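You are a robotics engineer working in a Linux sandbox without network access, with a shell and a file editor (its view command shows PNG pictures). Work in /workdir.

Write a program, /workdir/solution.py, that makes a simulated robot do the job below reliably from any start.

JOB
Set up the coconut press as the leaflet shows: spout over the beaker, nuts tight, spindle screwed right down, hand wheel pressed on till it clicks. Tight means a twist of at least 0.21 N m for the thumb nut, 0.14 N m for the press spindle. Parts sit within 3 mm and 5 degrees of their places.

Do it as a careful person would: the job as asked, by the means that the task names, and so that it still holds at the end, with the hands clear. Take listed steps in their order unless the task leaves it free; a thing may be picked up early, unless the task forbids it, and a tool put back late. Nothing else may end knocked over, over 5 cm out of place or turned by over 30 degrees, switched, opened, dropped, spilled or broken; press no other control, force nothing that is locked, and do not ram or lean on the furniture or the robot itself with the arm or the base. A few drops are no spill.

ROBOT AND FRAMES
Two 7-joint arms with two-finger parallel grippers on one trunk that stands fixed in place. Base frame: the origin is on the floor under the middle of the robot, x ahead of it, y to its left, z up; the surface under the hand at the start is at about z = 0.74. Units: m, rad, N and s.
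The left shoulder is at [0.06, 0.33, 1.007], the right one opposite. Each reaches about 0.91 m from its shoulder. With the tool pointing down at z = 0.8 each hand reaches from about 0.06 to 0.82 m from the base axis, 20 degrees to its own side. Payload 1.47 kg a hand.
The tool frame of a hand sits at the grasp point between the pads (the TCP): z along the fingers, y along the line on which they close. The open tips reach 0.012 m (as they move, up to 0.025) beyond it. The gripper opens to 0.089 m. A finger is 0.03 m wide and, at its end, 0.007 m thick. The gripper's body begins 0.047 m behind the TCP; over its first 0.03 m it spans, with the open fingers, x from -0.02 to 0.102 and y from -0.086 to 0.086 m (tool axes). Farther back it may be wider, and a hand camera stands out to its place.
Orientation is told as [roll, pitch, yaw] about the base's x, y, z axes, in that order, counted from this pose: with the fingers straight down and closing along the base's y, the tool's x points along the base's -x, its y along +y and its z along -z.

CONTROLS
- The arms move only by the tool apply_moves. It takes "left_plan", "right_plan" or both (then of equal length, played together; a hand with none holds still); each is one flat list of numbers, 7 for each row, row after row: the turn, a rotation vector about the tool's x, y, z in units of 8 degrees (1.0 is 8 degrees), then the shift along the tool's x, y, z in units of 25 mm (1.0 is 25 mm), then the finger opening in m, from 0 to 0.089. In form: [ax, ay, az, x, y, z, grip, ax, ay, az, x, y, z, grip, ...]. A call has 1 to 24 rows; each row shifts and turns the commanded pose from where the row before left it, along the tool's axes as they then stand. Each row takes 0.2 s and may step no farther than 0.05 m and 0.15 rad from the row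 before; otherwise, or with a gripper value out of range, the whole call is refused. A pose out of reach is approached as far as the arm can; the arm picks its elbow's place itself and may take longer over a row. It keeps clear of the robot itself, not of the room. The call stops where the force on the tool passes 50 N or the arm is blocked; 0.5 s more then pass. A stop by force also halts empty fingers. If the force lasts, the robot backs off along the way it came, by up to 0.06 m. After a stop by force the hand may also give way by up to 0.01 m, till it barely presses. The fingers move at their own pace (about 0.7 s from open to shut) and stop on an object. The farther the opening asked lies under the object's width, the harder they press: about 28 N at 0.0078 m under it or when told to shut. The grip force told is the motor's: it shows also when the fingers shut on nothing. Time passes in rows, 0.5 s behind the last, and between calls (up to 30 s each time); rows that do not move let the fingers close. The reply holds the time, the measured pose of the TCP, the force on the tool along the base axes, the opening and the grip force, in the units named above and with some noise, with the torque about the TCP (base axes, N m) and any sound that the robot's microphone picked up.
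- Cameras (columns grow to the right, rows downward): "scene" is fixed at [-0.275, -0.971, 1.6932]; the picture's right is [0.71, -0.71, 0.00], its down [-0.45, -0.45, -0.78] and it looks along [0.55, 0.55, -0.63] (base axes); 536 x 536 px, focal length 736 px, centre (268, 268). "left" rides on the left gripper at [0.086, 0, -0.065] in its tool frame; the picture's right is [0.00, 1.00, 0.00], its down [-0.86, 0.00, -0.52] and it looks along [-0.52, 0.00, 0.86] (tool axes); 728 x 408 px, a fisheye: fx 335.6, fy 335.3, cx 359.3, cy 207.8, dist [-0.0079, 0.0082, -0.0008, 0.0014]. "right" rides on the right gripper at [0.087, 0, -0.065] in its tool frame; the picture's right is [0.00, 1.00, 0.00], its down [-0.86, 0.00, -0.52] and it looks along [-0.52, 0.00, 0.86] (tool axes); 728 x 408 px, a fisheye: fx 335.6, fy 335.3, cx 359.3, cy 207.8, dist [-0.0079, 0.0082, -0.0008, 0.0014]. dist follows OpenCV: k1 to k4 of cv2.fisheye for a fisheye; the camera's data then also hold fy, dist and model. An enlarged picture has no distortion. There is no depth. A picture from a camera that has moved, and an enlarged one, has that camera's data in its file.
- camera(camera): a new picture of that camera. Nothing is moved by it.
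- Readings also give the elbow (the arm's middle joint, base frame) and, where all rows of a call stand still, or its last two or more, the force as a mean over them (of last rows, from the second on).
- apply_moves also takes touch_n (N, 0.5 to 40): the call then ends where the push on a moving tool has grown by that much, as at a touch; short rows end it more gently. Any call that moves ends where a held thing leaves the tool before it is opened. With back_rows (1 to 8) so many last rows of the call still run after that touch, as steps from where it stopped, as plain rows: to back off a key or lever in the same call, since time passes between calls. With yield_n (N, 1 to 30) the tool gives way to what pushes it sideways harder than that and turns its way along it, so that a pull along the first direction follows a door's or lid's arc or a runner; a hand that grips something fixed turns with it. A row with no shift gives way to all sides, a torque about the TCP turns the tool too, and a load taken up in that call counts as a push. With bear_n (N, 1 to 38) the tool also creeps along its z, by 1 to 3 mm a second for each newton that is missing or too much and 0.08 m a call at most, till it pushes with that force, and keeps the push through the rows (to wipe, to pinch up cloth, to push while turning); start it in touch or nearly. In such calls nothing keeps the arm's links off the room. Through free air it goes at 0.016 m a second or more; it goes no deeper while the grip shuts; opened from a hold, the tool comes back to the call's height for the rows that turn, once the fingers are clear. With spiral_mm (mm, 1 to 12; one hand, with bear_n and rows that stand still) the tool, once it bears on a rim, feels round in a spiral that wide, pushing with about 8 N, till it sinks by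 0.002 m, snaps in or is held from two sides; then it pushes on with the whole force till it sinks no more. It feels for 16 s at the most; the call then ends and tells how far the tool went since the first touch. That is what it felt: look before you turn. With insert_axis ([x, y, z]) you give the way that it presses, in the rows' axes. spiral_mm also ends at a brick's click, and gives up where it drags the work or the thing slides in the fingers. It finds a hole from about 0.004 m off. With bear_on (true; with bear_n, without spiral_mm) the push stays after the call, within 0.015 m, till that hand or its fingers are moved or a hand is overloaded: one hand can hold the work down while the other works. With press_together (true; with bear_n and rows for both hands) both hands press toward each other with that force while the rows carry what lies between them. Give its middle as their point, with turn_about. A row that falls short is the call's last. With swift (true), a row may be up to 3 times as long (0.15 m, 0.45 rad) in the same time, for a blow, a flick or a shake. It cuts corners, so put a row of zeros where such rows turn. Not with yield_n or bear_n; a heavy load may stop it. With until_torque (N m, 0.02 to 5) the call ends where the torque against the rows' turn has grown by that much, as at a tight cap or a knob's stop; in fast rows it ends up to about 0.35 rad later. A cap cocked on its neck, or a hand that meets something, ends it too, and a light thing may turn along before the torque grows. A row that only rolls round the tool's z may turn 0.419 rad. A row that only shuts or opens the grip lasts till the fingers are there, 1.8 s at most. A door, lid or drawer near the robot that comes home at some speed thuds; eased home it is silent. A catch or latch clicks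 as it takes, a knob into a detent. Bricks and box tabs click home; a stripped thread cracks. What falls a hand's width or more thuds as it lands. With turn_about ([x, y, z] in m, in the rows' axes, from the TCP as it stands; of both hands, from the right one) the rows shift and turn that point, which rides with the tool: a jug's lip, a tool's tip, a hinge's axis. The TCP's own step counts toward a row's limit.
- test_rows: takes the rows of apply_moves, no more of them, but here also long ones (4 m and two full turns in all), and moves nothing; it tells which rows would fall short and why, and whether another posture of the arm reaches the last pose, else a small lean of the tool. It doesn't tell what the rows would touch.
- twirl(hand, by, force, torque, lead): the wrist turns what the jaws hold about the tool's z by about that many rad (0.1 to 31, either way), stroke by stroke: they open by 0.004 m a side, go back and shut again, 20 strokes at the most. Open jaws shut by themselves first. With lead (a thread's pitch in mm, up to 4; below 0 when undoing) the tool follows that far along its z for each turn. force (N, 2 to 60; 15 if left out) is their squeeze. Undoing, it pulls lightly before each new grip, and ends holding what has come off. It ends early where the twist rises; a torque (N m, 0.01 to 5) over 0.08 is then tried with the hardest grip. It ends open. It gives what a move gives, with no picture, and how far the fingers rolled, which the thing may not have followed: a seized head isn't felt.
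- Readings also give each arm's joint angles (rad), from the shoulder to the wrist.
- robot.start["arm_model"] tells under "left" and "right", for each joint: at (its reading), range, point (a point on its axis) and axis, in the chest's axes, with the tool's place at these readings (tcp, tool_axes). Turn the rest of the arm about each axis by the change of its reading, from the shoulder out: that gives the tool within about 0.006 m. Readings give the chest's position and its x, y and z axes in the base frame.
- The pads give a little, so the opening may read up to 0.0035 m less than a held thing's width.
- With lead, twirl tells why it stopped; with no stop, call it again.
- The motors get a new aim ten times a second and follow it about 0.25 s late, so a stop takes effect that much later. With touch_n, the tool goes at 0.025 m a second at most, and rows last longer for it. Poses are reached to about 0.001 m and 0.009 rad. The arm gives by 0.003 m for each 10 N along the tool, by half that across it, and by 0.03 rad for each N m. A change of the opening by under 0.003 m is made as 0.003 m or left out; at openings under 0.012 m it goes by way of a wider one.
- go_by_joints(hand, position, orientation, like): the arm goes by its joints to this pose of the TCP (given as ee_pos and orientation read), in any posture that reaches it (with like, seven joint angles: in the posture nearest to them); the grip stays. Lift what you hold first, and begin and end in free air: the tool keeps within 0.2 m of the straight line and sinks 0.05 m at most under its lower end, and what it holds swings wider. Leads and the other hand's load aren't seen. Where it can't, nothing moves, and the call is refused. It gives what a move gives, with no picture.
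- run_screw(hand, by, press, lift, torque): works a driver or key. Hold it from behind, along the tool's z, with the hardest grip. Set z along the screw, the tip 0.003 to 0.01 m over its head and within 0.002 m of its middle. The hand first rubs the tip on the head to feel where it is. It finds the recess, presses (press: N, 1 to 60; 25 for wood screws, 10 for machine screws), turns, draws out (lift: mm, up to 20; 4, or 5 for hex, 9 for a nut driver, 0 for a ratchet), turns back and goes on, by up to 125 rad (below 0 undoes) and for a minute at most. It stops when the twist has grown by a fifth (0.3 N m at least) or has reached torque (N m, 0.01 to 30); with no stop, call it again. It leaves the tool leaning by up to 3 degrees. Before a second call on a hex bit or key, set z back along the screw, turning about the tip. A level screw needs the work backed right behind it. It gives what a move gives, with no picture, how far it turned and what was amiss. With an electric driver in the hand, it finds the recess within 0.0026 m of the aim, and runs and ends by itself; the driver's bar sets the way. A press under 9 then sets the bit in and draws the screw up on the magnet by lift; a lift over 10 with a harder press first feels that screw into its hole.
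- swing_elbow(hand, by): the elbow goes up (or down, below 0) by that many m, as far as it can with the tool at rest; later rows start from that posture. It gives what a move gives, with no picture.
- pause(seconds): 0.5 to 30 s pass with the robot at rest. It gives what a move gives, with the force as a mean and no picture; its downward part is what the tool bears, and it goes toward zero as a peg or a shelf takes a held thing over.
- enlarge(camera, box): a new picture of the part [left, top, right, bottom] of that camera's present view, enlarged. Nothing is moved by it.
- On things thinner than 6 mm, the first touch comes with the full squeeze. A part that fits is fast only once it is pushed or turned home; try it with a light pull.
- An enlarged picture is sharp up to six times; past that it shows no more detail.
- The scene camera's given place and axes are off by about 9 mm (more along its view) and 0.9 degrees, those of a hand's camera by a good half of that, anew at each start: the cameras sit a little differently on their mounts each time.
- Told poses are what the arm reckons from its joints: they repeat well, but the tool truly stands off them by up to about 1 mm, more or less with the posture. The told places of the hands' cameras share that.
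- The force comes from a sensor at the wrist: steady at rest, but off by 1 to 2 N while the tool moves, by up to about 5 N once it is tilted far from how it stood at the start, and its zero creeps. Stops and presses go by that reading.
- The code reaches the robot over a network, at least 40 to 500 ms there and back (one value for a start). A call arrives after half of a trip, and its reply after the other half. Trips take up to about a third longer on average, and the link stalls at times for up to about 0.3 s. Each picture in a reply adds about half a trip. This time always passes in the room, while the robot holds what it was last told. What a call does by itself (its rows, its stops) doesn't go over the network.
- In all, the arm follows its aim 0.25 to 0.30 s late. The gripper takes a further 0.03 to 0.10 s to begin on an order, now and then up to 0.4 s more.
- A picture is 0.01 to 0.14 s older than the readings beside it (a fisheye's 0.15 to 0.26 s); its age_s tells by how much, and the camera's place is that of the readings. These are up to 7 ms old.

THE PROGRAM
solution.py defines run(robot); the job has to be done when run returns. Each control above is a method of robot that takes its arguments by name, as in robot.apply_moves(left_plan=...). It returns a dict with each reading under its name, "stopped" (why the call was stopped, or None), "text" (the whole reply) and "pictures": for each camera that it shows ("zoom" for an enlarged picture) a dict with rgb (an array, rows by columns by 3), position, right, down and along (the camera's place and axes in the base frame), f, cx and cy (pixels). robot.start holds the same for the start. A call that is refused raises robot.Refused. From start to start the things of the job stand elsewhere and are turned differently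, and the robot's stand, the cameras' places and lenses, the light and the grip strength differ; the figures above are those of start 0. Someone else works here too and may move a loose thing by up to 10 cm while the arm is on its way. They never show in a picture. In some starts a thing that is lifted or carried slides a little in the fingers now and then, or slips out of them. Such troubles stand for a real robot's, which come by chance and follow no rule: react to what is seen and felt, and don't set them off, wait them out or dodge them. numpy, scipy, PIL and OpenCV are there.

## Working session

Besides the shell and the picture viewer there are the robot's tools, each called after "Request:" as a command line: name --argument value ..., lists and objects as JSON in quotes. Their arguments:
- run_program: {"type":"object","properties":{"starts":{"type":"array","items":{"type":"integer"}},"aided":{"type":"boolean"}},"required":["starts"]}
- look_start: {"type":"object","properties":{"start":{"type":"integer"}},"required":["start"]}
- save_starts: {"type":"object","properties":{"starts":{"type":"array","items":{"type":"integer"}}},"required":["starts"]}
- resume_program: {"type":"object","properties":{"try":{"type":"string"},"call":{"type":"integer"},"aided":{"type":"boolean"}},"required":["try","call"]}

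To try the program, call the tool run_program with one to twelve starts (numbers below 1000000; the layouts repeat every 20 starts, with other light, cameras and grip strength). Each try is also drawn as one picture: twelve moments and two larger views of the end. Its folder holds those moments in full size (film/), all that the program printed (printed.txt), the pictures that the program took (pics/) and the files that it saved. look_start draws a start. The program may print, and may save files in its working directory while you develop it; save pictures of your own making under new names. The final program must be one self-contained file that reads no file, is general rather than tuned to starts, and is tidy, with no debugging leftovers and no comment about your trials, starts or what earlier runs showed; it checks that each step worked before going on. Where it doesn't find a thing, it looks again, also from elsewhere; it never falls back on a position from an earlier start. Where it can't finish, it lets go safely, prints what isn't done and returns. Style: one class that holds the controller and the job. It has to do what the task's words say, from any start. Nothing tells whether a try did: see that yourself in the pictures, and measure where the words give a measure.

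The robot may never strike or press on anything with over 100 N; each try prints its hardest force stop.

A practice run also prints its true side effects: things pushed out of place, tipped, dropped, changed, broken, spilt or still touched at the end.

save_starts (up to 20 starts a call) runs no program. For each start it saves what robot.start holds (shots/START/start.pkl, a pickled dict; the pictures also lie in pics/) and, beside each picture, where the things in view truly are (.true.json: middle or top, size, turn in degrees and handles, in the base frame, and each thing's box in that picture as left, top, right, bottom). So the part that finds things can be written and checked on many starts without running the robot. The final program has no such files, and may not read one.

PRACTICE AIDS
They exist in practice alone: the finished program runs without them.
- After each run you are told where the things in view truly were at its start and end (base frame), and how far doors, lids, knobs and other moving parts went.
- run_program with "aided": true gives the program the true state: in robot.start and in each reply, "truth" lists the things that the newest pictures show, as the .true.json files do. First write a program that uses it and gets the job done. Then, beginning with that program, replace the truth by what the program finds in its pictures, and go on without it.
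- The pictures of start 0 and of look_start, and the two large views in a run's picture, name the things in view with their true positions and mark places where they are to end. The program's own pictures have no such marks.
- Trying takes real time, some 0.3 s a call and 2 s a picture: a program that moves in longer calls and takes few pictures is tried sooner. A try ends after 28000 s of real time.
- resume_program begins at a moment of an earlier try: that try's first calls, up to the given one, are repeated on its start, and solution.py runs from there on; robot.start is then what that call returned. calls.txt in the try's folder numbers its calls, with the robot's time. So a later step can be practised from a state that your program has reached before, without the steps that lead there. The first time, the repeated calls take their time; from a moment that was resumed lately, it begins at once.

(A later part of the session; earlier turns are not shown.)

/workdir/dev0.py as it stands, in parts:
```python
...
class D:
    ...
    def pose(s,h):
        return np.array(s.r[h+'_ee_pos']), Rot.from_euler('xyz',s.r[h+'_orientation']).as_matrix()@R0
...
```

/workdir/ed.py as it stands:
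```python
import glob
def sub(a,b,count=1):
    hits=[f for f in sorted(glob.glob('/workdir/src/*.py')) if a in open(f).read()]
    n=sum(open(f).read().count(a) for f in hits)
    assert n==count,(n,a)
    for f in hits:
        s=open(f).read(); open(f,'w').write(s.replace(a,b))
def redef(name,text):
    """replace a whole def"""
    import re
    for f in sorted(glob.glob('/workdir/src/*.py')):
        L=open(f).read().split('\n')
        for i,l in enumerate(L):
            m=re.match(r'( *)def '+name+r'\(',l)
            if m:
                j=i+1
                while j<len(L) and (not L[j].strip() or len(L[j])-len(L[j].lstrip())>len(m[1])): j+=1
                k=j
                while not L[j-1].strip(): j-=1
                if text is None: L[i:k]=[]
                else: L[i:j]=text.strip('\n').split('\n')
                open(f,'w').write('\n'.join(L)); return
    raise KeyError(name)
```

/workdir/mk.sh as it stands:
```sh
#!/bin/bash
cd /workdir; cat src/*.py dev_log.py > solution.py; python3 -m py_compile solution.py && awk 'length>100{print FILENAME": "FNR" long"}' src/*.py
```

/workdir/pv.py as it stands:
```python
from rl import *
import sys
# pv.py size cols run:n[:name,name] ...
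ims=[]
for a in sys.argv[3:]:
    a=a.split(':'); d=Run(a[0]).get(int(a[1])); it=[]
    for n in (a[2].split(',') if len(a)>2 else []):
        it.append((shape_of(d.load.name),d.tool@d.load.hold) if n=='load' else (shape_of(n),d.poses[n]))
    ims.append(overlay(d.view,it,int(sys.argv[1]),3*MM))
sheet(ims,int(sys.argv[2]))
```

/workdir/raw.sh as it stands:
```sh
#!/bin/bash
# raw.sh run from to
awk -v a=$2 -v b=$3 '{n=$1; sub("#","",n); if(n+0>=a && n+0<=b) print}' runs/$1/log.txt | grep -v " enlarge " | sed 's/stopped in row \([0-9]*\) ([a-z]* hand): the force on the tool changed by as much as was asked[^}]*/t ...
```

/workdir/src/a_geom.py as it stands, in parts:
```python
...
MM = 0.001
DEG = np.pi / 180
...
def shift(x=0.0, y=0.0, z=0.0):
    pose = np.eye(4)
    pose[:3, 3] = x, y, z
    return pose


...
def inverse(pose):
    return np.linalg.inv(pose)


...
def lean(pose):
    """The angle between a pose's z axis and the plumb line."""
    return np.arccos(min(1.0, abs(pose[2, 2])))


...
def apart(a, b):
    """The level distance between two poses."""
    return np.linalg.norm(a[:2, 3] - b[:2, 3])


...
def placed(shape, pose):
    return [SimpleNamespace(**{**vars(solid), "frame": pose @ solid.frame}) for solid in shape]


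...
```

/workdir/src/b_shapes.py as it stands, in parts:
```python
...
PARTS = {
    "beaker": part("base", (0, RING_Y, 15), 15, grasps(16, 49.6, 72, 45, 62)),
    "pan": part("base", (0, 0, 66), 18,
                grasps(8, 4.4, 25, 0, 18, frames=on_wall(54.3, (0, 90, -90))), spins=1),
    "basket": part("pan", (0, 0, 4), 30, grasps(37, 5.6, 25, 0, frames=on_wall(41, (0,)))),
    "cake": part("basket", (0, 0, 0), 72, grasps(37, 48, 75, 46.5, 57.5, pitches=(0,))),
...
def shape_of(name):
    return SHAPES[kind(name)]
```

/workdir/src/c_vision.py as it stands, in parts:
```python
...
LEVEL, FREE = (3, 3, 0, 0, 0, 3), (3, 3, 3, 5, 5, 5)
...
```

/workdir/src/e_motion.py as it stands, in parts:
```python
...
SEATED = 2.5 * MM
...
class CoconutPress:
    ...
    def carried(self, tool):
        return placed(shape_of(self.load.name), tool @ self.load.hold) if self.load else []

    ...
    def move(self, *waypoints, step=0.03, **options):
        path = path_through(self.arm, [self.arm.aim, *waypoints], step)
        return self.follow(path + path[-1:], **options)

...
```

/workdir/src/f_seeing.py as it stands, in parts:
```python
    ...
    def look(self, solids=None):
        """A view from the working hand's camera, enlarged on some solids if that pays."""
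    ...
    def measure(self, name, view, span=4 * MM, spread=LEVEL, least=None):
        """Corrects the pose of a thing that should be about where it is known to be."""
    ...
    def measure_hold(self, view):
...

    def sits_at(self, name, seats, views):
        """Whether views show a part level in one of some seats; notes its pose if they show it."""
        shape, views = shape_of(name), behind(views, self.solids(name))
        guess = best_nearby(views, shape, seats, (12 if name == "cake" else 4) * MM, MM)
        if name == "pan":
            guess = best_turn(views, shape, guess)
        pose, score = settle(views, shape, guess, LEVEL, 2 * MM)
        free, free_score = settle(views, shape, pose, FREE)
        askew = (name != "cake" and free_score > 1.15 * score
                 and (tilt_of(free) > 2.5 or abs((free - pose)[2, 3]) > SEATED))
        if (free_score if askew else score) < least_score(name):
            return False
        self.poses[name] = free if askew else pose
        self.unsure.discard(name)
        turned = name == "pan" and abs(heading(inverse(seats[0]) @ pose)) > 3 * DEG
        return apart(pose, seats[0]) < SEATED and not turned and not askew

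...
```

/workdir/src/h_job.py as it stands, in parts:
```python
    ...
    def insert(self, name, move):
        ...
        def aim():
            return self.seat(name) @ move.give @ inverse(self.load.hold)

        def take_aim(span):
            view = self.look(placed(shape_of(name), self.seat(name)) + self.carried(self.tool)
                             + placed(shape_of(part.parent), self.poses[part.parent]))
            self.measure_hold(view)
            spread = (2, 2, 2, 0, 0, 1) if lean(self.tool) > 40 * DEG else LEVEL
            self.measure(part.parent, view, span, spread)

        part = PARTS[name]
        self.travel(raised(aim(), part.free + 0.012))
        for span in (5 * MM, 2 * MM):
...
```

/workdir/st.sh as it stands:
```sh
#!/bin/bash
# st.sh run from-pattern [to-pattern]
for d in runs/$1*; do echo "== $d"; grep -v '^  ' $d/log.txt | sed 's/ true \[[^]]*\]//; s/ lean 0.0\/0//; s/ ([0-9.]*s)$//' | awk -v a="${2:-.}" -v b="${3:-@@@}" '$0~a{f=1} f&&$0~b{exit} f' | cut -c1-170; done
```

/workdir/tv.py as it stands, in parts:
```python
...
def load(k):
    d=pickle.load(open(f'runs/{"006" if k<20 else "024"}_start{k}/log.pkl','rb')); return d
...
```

View /workdir/m.png

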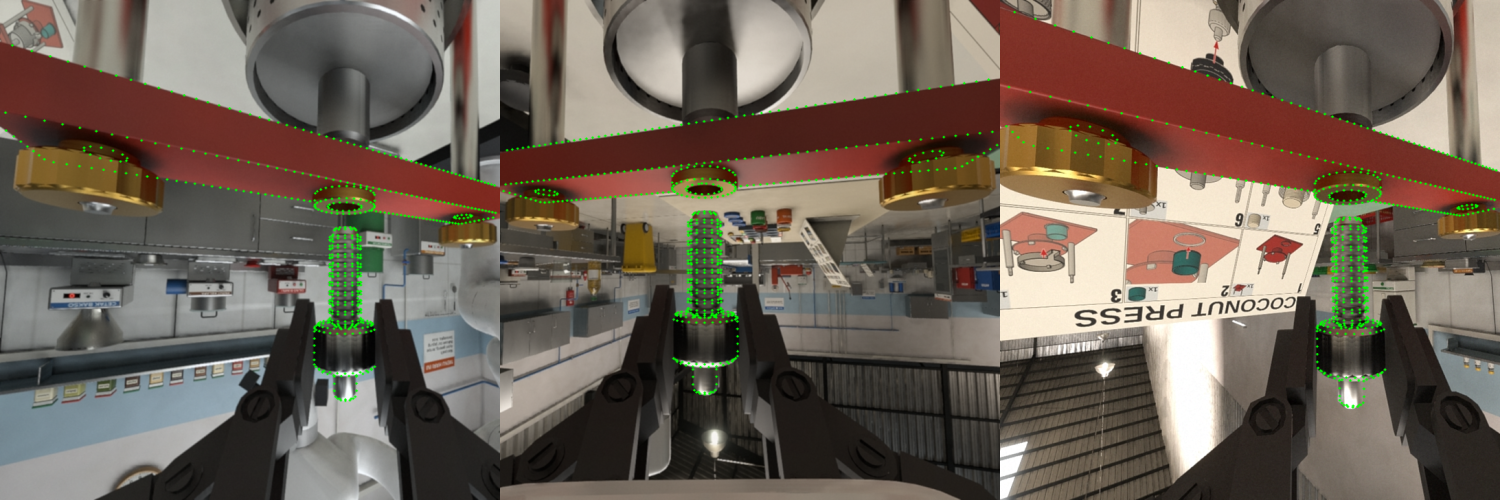

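```bash
cd /workdir && for p in "200:didn't get around the bar" "206:doesn't come up" "205:wheel is not where" "202:basket is not where"; do s=${p%%:*}; n=$(grep "${p#*:}" runs/039_start$s/log.txt | head -1 | cut -d' ' -f1 | tr -d '#'); echo "== $s $n"; ./raw.sh 039_start$s $((n-9)) $((n+1)) 210; done; ./st.sh 039_start205 "> place spindle" | grep "inspect\|find_again"; ./st.sh 039_start202 "> place beaker" "> place cake" | grep "inspect\|find_again"
```

```text
== 200 214
  #205 t400 r  p [401.9 -85.6 161.3] o [0.0, -0.204, -1.517] F [-0.9, -0.1, 0.6] M [0.03, -0.13, 0.03] g 34.7 0.1 
  #206 t403 r  p [400.9 -70.3 235.2] o [0.0, -0.204, -1.517] F [-1.0, -0.3, 0.3] M [0.05, -0.15, 0.03] g 35.3 0.0 
#208 < is_seated plate True off [ 0.6 -0.   0. ] ['0.84 z118.0 l0.0', '0.83 z117.9 l0.1'] at [402.  -87.3 118. ] lean 0.0 (0.3s)
#208 t404/392 > place bar
#208 < plan bar right grasp 0 cost 0.70 take 0 give 0  (0.1s)
  #209 t406 r  p [401.  -70.4 235. ] o [0.0, -0.206, -1.517] F [-1.0, -0.4, 0.3] M [0.08, -0.15, 0.02] g 48.0 0.0 
  #210 t411 r  p [ 575.9 -464.3  235.3] o [-0.002, -0.002, -1.96] F [-0.7, -0.7, 0.1] M [0.09, -0.11, -0.01] g 48.0 0.1 
  #211 t413 r  p [ 575.7 -464.9  104.5] o [-0.002, -0.002, -1.96] F [-0.6, -0.5, 0.5] M [0.08, -0.09, -0.01] g 48.0 0.1 
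#213 < measure bar 0.86 at [ 574.9 -464.8    0. ] lean 0.0 (0.1s)
  #214 t419 r {'touch_n': 4} p [ 576.  -465.2   31.2] o [0.004, -0.002, -1.96] F [-1.4, -0.4, 3.0] M [0.04, -0.18, -0.01] g 48.0 0.1 
#214 !! place the fingers didn't get around the bar
#214 t419/402 > free_hand 
  #215 t422 r  p [ 575.3 -464.7  105. ] o [0.0, -0.002, -1.96] F [-0.6, -0.5, 0.3] M [0.05, -0.09, -0.01] g 48.0 0.0 
== 206 476
  #467 t986 r  p [ 496.5 -232.   300.3] o [0.182, -0.515, 1.471] F [0.3, 0.3, 0.3] M [-0.06, 0.05, 0.04] g 31.6 0.0 
  #468 t989 r  p [ 495.5 -231.9  106.3] o [0.183, -0.517, 1.464] F [0.4, 0.1, 0.4] M [-0.04, 0.05, 0.04] g 31.6 0.1 
#470 < measure spindle 0.41 at [ 533.2 -178.6    5.8] lean 81.0 (0.4s)
  #471 t996 r {'touch_n': 4} p [ 486.6 -193.8   42.2] o [0.185, -0.517, 1.455] F [0.3, 0.2, 0.4] M [-0.06, 0.03, 0.04] g 31.6 0.1 
#473 < measure spindle 0.23 at [ 533.4 -178.3    5.8] lean 81.0 (0.4s)
  #474 t1000 r  p [ 486.6 -193.9   42.3] o [0.187, -0.517, 1.455] F [0.2, 0.2, 0.4] M [-0.06, 0.03, 0.03] g 0.0 22.2 
  #475 t1002 r  p [ 488.2 -194.    44.6] o [0.18, -0.52, 1.459] F [0.3, 0.2, 4.9] M [0.07, -0.06, 0.02] g 32.0 0.1 
  #476 t1005 r  p [ 495.8 -231.8  106.7] o [0.185, -0.517, 1.456] F [0.2, 0.2, 0.2] M [-0.04, 0.03, 0.04] g 32.0 0.0 
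#476 !! place the spindle doesn't come up with the fingers
#476 t1005/1011 > free_hand 
  #477 t1008 r  p [ 505.2 -269.6  170.3] o [0.185, -0.517, 1.456] F [0.3, 0.3, 0.3] M [-0.06, 0.03, 0.03] g 32.0 0.0 
== 205 620
  #611 t1281 l  p [361.3 520.3 329.9] o [0.004, -0.001, -2.576] F [0.5, -0.1, 0.0] M [0.01, 0.06, 0.01] g 45.2 0.1 
  #612 t1282 go_by l  p [360.  520.6 329.8] o [0.004, -0.001, -2.574] F [0.2, 0.1, 0.1] M [-0.02, 0.03, 0.01] g 45.2 0.1 
  #613 t1283 r  p [ 360.1 -520.   330. ] o [0.0, -0.002, 2.576] F [0.0, 0.4, -0.5] M [-0.07, 0.0, -0.01] g 74.7 0.0 
  #614 t1287 r  p [ 572.8 -309.4  330. ] o [-0.002, -0.211, 3.142] F [0.1, 0.4, -0.3] M [-0.08, 0.02, -0.01] g 74.7 0.0 
  #615 t1290 r  p [ 572.  -309.5  112.7] o [-0.002, -0.211, 3.142] F [-0.1, 0.5, -0.5] M [-0.08, 0.0, 0.0] g 74.7 0.0 
#617 < measure wheel 0.59 at [ 556.8 -308.5    0. ] lean 0.0 (0.1s)
  #618 t1296 r {'touch_n': 4} p [ 557.2 -308.9   39.1] o [-0.002, -0.211, 3.14] F [0.0, 0.5, -0.4] M [-0.09, 0.01, 0.0] g 74.7 0.0 
#620 !! measure the wheel is not where it was
#620 !! place the wheel is not where it was
#620 t1297/1275 > free_hand 
  #621 t1301 r  p [ 573.1 -308.7  112.6] o [-0.002, -0.209, 3.142] F [0.1, 0.5, -0.4] M [-0.09, 0.02, 0.01] g 74.7 0.1 
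== 202 212
  #203 t399 l  p [319.2 -13.6 102.9] o [0.004, 0.0, -1.339] F [0.4, -0.3, -0.4] M [0.03, 0.07, -0.02] g 17.9 0.2 
  #204 t402 l  p [318.4 -13.5 178.4] o [0.004, -0.002, -1.339] F [0.7, -0.1, -0.4] M [0.0, 0.11, -0.01] g 17.9 0.1 
#206 < is_seated pan True off [0.4 0.3 0. ] ['0.57 z66.0 l0.0', '0.56 z65.9 l0.2'] at [370.8  -1.   66. ] lean 0.0 (0.6s)
#206 t403/398 > place basket
#206 < plan basket left grasp 0 cost 0.67 take -45 give -165  (2.4s)
  #207 t407 l  p [318.3 -13.5 178.3] o [0.004, -0.002, -1.339] F [0.7, -0.2, -0.6] M [0.01, 0.1, -0.01] g 24.8 0.0 
  #208 t413 l  p [496.  429.9 179.4] o [-0.003, 0.003, 2.621] F [0.3, -0.4, -0.5] M [0.05, 0.05, -0.01] g 24.8 0.0 
  #209 t415 l  p [514.  474.7 179.1] o [0.0, -0.002, 2.356] F [0.4, -0.3, -0.5] M [0.04, 0.07, -0.01] g 24.8 0.0 
  #210 t416 l  p [513.5 474.1 136.4] o [0.0, -0.002, 2.356] F [0.7, -0.3, -0.5] M [0.03, 0.12, 0.0] g 24.8 0.1 
#212 !! measure the basket is not where it was
#212 !! place the basket is not where it was
#212 t417/409 > free_hand 
  #213 t420 l  p [514.5 474.  212.2] o [-0.002, 0.0, 2.356] F [0.3, -0.4, -0.8] M [0.05, 0.05, -0.01] g 24.8 0.0 
#476 t961/985 > find_again spindle
#486 < inspect 0.17 at [596.2 -88.2] tilt 81 at [589.5 -60.2   5.8] lean 81.0
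#509 < inspect 0.18 at [594. -96.] tilt 81 at [589.7 -60.1   5.8] lean 81.0
#518 < inspect 0.02 at [423. 363.] tilt 0 at [411.6 374.2   0. ] lean 0.0
#653 t1354/1307 > find_again wheel
#666 < inspect 0.01 at [ 556.8 -308.5] tilt 16 at [ 576.4 -292.6    6. ] lean 16.0
#689 < inspect 0.65 at [ 620.7 -241.9] tilt 0 at [ 620.3 -241.2    0. ] lean 0.0
#121 t227/233 > find_again beaker
#130 < inspect 0.13 at [463.5  25.4] tilt 164 at [458.7  12.2  60.2] lean 15.7
#153 < inspect 0.75 at [465.1  72. ] tilt 5 at [464.9  69.   17.6] lean 4.9
#245 t466/445 > find_again basket
#257 < inspect 0.10 at [484.9 445.2] tilt 90 at [507.2 438.   42.6] lean 90.0
#280 < inspect 0.74 at [413.5 491.7] tilt 0 at [414.1 492.2   0. ] lean 0.0
```

```bash
cd /workdir && ./st.sh 039_start206 "> place spindle" "> screw spindle"| cut -c1-140; ./st.sh 039_start200 "> place bar" "> place first" | cut -c1-140; python3 pv.py 500 3 039_start200:213:bar 039_start206:470:spindle 039_start206:473:spindle
```

```text
== runs/039_start206
#454 t950/968 > place spindle
#454 t950/968 > find_again spindle
#464 < inspect 0.31 at [ 499.9 -180. ] tilt 81 at [ 532.8 -179.3    5.8] lean 81.0
#464 < plan spindle right grasp 4 cost 3.58 take -30 give -105 RELAY [ 432.  -333.6  746.8]81
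#470 < measure spindle 0.41 at [ 533.2 -178.6    5.8] lean 81.0
#473 < measure spindle 0.23 at [ 533.4 -178.3    5.8] lean 81.0
#476 !! place the spindle doesn't come up with the fingers
#476 t1005/1011 > free_hand 
#480 t1016/1017 > look_around spindle
#509 < look_around at [571.9 -60.4   0. ] lean 0.0
#509 t1062/1050 > place spindle
#509 t1062/1050 > find_again spindle
#520 < inspect 0.29 at [ 501.5 -177.3] tilt 81 at [ 549.6 -173.8    5.8] lean 81.0
#520 < plan spindle right grasp 4 cost 3.76 take -30 give -105 RELAY [ 432.  -333.6  746.8]81
#525 < measure spindle 0.46 at [ 550.1 -173.7    5.8] lean 81.0
#528 < measure spindle 0.44 at [ 550.  -173.9    5.8] lean 81.0
#536 t1132/1107 > find_again spindle
#545 < inspect 0.29 at [ 431.6 -365.1] tilt 81 at [ 433.9 -334.     5.8] lean 81.0
#545 < plan spindle right grasp 0 cost 0.66 take 0 give 45 
#550 < measure spindle 0.34 at [ 434.8 -333.8    5.8] lean 81.0
#553 < measure spindle 0.38 at [ 434.3 -333.8    5.8] lean 81.0
#560 < measure_hold spindle 0.27 slid [ 1.2  0.5 -0.3] [ 0.   0.  -0.4] at [573.1 -60.2 205.1] lean 0.4
#560 < measure bar 0.75 at [573.5 -60.2 161.5] lean 0.0
#563 < measure_hold spindle 0.28 slid [ 1.2  0.2 -0.1] [ 0.   0.  -0.6] at [573.3 -59.8 192.7] lean 0.0
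#563 < measure bar 0.74 at [573.6 -60.4 161.7] lean 0.0
#565 < sink 0.4
#569 < is_seated spindle True off [-0.1 -0.3  0. ] ['0.41 z176.2 l0.0', '0.45 z176.9 l1.6'] at [573.5 -60.7 176.2] lean 0.0
== runs/039_start200
#208 t404/392 > place bar
#208 < plan bar right grasp 0 cost 0.70 take 0 give 0 
#213 < measure bar 0.86 at [ 574.9 -464.8    0. ] lean 0.0
#214 !! place the fingers didn't get around the bar
#214 t419/402 > free_hand 
#218 t430/408 > look_around bar
#247 < look_around at [399.5 -87.8   0. ] lean 0.0
#247 t472/439 > place bar
#247 t472/439 > find_again bar
#258 < inspect 0.08 at [ 574.9 -464.8] tilt 108 at [ 603.5 -468.2   20.4] lean 72.2
#281 < inspect 0.88 at [ 639.9 -436.7] tilt 0 at [ 639.9 -436.6    0. ] lean 0.0
#281 < plan bar right grasp 0 cost 0.62 take 0 give 0 
#286 < measure bar 0.88 at [ 639.6 -436.7    0. ] lean 0.0
#289 < measure bar 0.89 at [ 639.4 -436.6    0. ] lean 0.0
#296 < measure_hold bar 0.81 slid [ 0.  -0.   0.6] [-0.1  0.  -0. ] at [399.6 -88.2 218. ] lean 0.3
#296 < measure base 0.65 at [400.5 -87.    0. ] lean 0.0
#299 < measure_hold bar 0.81 slid [-0.   0.4  0.5] [-0.1 -0.   0. ] at [400.4 -87.4 206.5] lean 0.3
#299 < measure base 0.68 at [400.4 -87.    0. ] lean 0.0
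#301 < sink 0.2
#305 < is_seated bar True off [0.7 0.3 0. ] ['0.81 z162.0 l0.0', '0.82 z161.7 l0.2'] at [401.1 -86.7 162. ] lean 0.0
```

View /workdir/m.png

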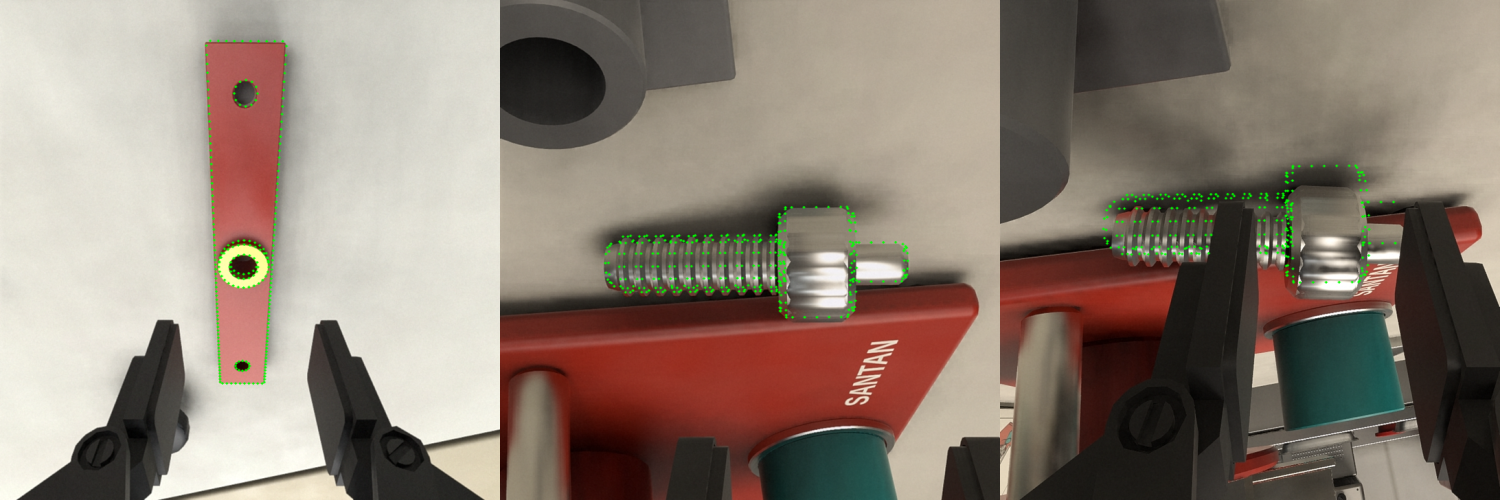

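```bash
cd /workdir && cat > e2.py <<'EOF'
from ed import *
sub('''    def sits_at(self, name, seats, views):''','''    def sight_seat(self, name, span):
        """Measures the held part and its parent in one view, and returns the seat's pose.

        A view from the side is unsure of distances, so what was seen from above keeps its weight.
        """
        parent, seat = PARTS[name].parent, self.seat(name)
        known = self.poses[parent]
        view = self.look(placed(shape_of(name), seat) + placed(shape_of(parent), known)
                         + self.carried(self.tool))
        self.measure_hold(view)
        if lean(self.tool) < 40 * DEG:
            self.measure(parent, view, span)
            return self.seat(name)
        self.measure(parent, view, 5 * MM, (2, 2, 2, 0, 0, 1))
        seen, self.poses[parent] = self.seat(name), known
        sight = (seen - view.pose)[:3, 3]
        return shift(*0.6 * sight * (sight @ (seat - seen)[:3, 3]) / (sight @ sight)) @ seen

    def sits_at(self, name, seats, views):''')
sub('''            return self.seat(name) @ move.give @ inverse(self.load.hold)

        def take_aim(span):
            view = self.look(placed(shape_of(name), self.seat(name)) + self.carried(self.tool)
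                             + placed(shape_of(part.parent), self.poses[part.parent]))
            self.measure_hold(view)
            spread = (2, 2, 2, 0, 0, 1) if lean(self.tool) > 40 * DEG else LEVEL
            self.measure(part.parent, view, span, spread)

        part = PARTS[name]
''','''            return seat @ move.give @ inverse(self.load.hold)

        part, seat = PARTS[name], self.seat(name)
''')
sub('''            take_aim(span)
''','''            seat = self.sight_seat(name, span)
''')
sub('''        return apart(pose, seats[0]) < SEATED and not turned and not askew''','''        leeway = 2 * SEATED if PARTS[name].thread else SEATED  # A thread centres its part itself.
        return apart(pose, seats[0]) < leeway and not turned and not askew''')
EOF
python3 e2.py && ./mk.sh; grep -h "is_seated" runs/03[369]*/log.txt | python3 -c "
import sys,re,numpy as np,collections
D=collections.defaultdict(list)
for l in sys.stdin:
    m=re.search(r'is_seated (.*) (True|False) off \[([^\]]*)\]',l); v=np.array(m[3].split(),float); D[m[1]].append((round(float(np.hypot(*v[:2])),1),m[2][0]))
for k,v in D.items(): print(k,len(v),sorted(v)[-7:])
"; grep -h "< inspect" runs/039*/log.txt | grep "tilt 8[18]\|tilt 74" | cut -d' ' -f4 | tr '\n' ' '
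```

```text
beaker 32 [(0.9, 'T'), (0.9, 'T'), (1.0, 'T'), (1.5, 'T'), (1.5, 'T'), (2.0, 'T'), (4.5, 'F')]
pan 31 [(0.6, 'T'), (0.7, 'T'), (0.7, 'T'), (0.7, 'T'), (0.8, 'T'), (0.9, 'T'), (0.9, 'T')]
basket 31 [(1.0, 'T'), (1.0, 'T'), (1.0, 'T'), (1.1, 'T'), (1.1, 'T'), (1.2, 'T'), (1.4, 'T')]
cake 33 [(1.5, 'T'), (1.7, 'T'), (2.0, 'T'), (2.1, 'T'), (2.4, 'T'), (2.5, 'F'), (2.7, 'F')]
plate 31 [(0.8, 'T'), (0.8, 'T'), (0.9, 'T'), (0.9, 'T'), (1.0, 'T'), (1.0, 'T'), (1.1, 'T')]
bar 31 [(0.7, 'T'), (0.7, 'T'), (0.7, 'T'), (0.8, 'T'), (0.8, 'T'), (1.0, 'T'), (1.2, 'T')]
first nut 62 [(1.4, 'T'), (1.4, 'T'), (1.6, 'T'), (1.6, 'T'), (1.8, 'T'), (1.9, 'T'), (2.1, 'T')]
second nut 62 [(1.4, 'T'), (1.5, 'T'), (1.6, 'T'), (1.6, 'T'), (1.8, 'T'), (1.8, 'T'), (2.0, 'T')]
spindle 76 [(3.9, 'F'), (4.2, 'F'), (4.2, 'F'), (4.3, 'F'), (4.4, 'F'), (4.5, 'F'), (4.9, 'F')]
wheel 28 [(0.9, 'T'), (0.9, 'T'), (0.9, 'T'), (1.0, 'T'), (1.0, 'T'), (1.1, 'T'), (1.1, 'T')]
0.37 0.18 0.27 0.31 0.27 0.25 0.36 0.25 0.17 0.18 0.31 0.29 0.29 0.27 0.25 0.26 
```

```bash
cd /workdir && grep -H "is_seated cake" runs/03[1-9]*/log.txt | python3 -c "
import sys,re,numpy as np
for l in sys.stdin:
    m=re.search(r'is_seated (.*) (True|False) off \[([^\]]*)\]',l); v=np.array(m[3].split(),float); e=re.search(r'err \[([^\]]*)\]',l)
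    if np.hypot(*v[:2])>1.3: print(l[5:17],m[2],v,e and e[1])
"
```

```text
031_start29/ True [ 1.4 -0.9  0. ] -0.2 -0.1  0. 
032_start42/ True [ 1.5 -1.   0. ] -0.1 -0.4  0. 
032_start45/ False [1.4 2.2 0. ] -0.   0.8  0. 
032_start45/ True [1.6 1.3 0. ]  0.2 -0.   0. 
032_start50/ True [ 0.  -1.4  0. ] -1.5 -1.   0. 
033_start101 True [-0.3 -2.   0. ]  0.4 -1.9  0. 
033_start102 True [1.3 0.7 0. ]  0.3 -0.2  0. 
033_start109 True [ 0.7 -1.1  0. ] -0.8 -0.9  0. 
033_start110 True [ 1.3 -0.5  0. ] -0.5 -0.   0. 
033_start119 True [1.9 0.8 0. ] 0.6 0.3 0. 
036_start128 True [1.7 0.3 0. ] 0.1 0.2 0. 
036_start137 True [ 2.4 -0.2  0. ] 0.1 0.6 0. 
039_start206 False [-1.5 -2.2  0. ] None
039_start206 False [-1.4 -2.1  0. ] None
```

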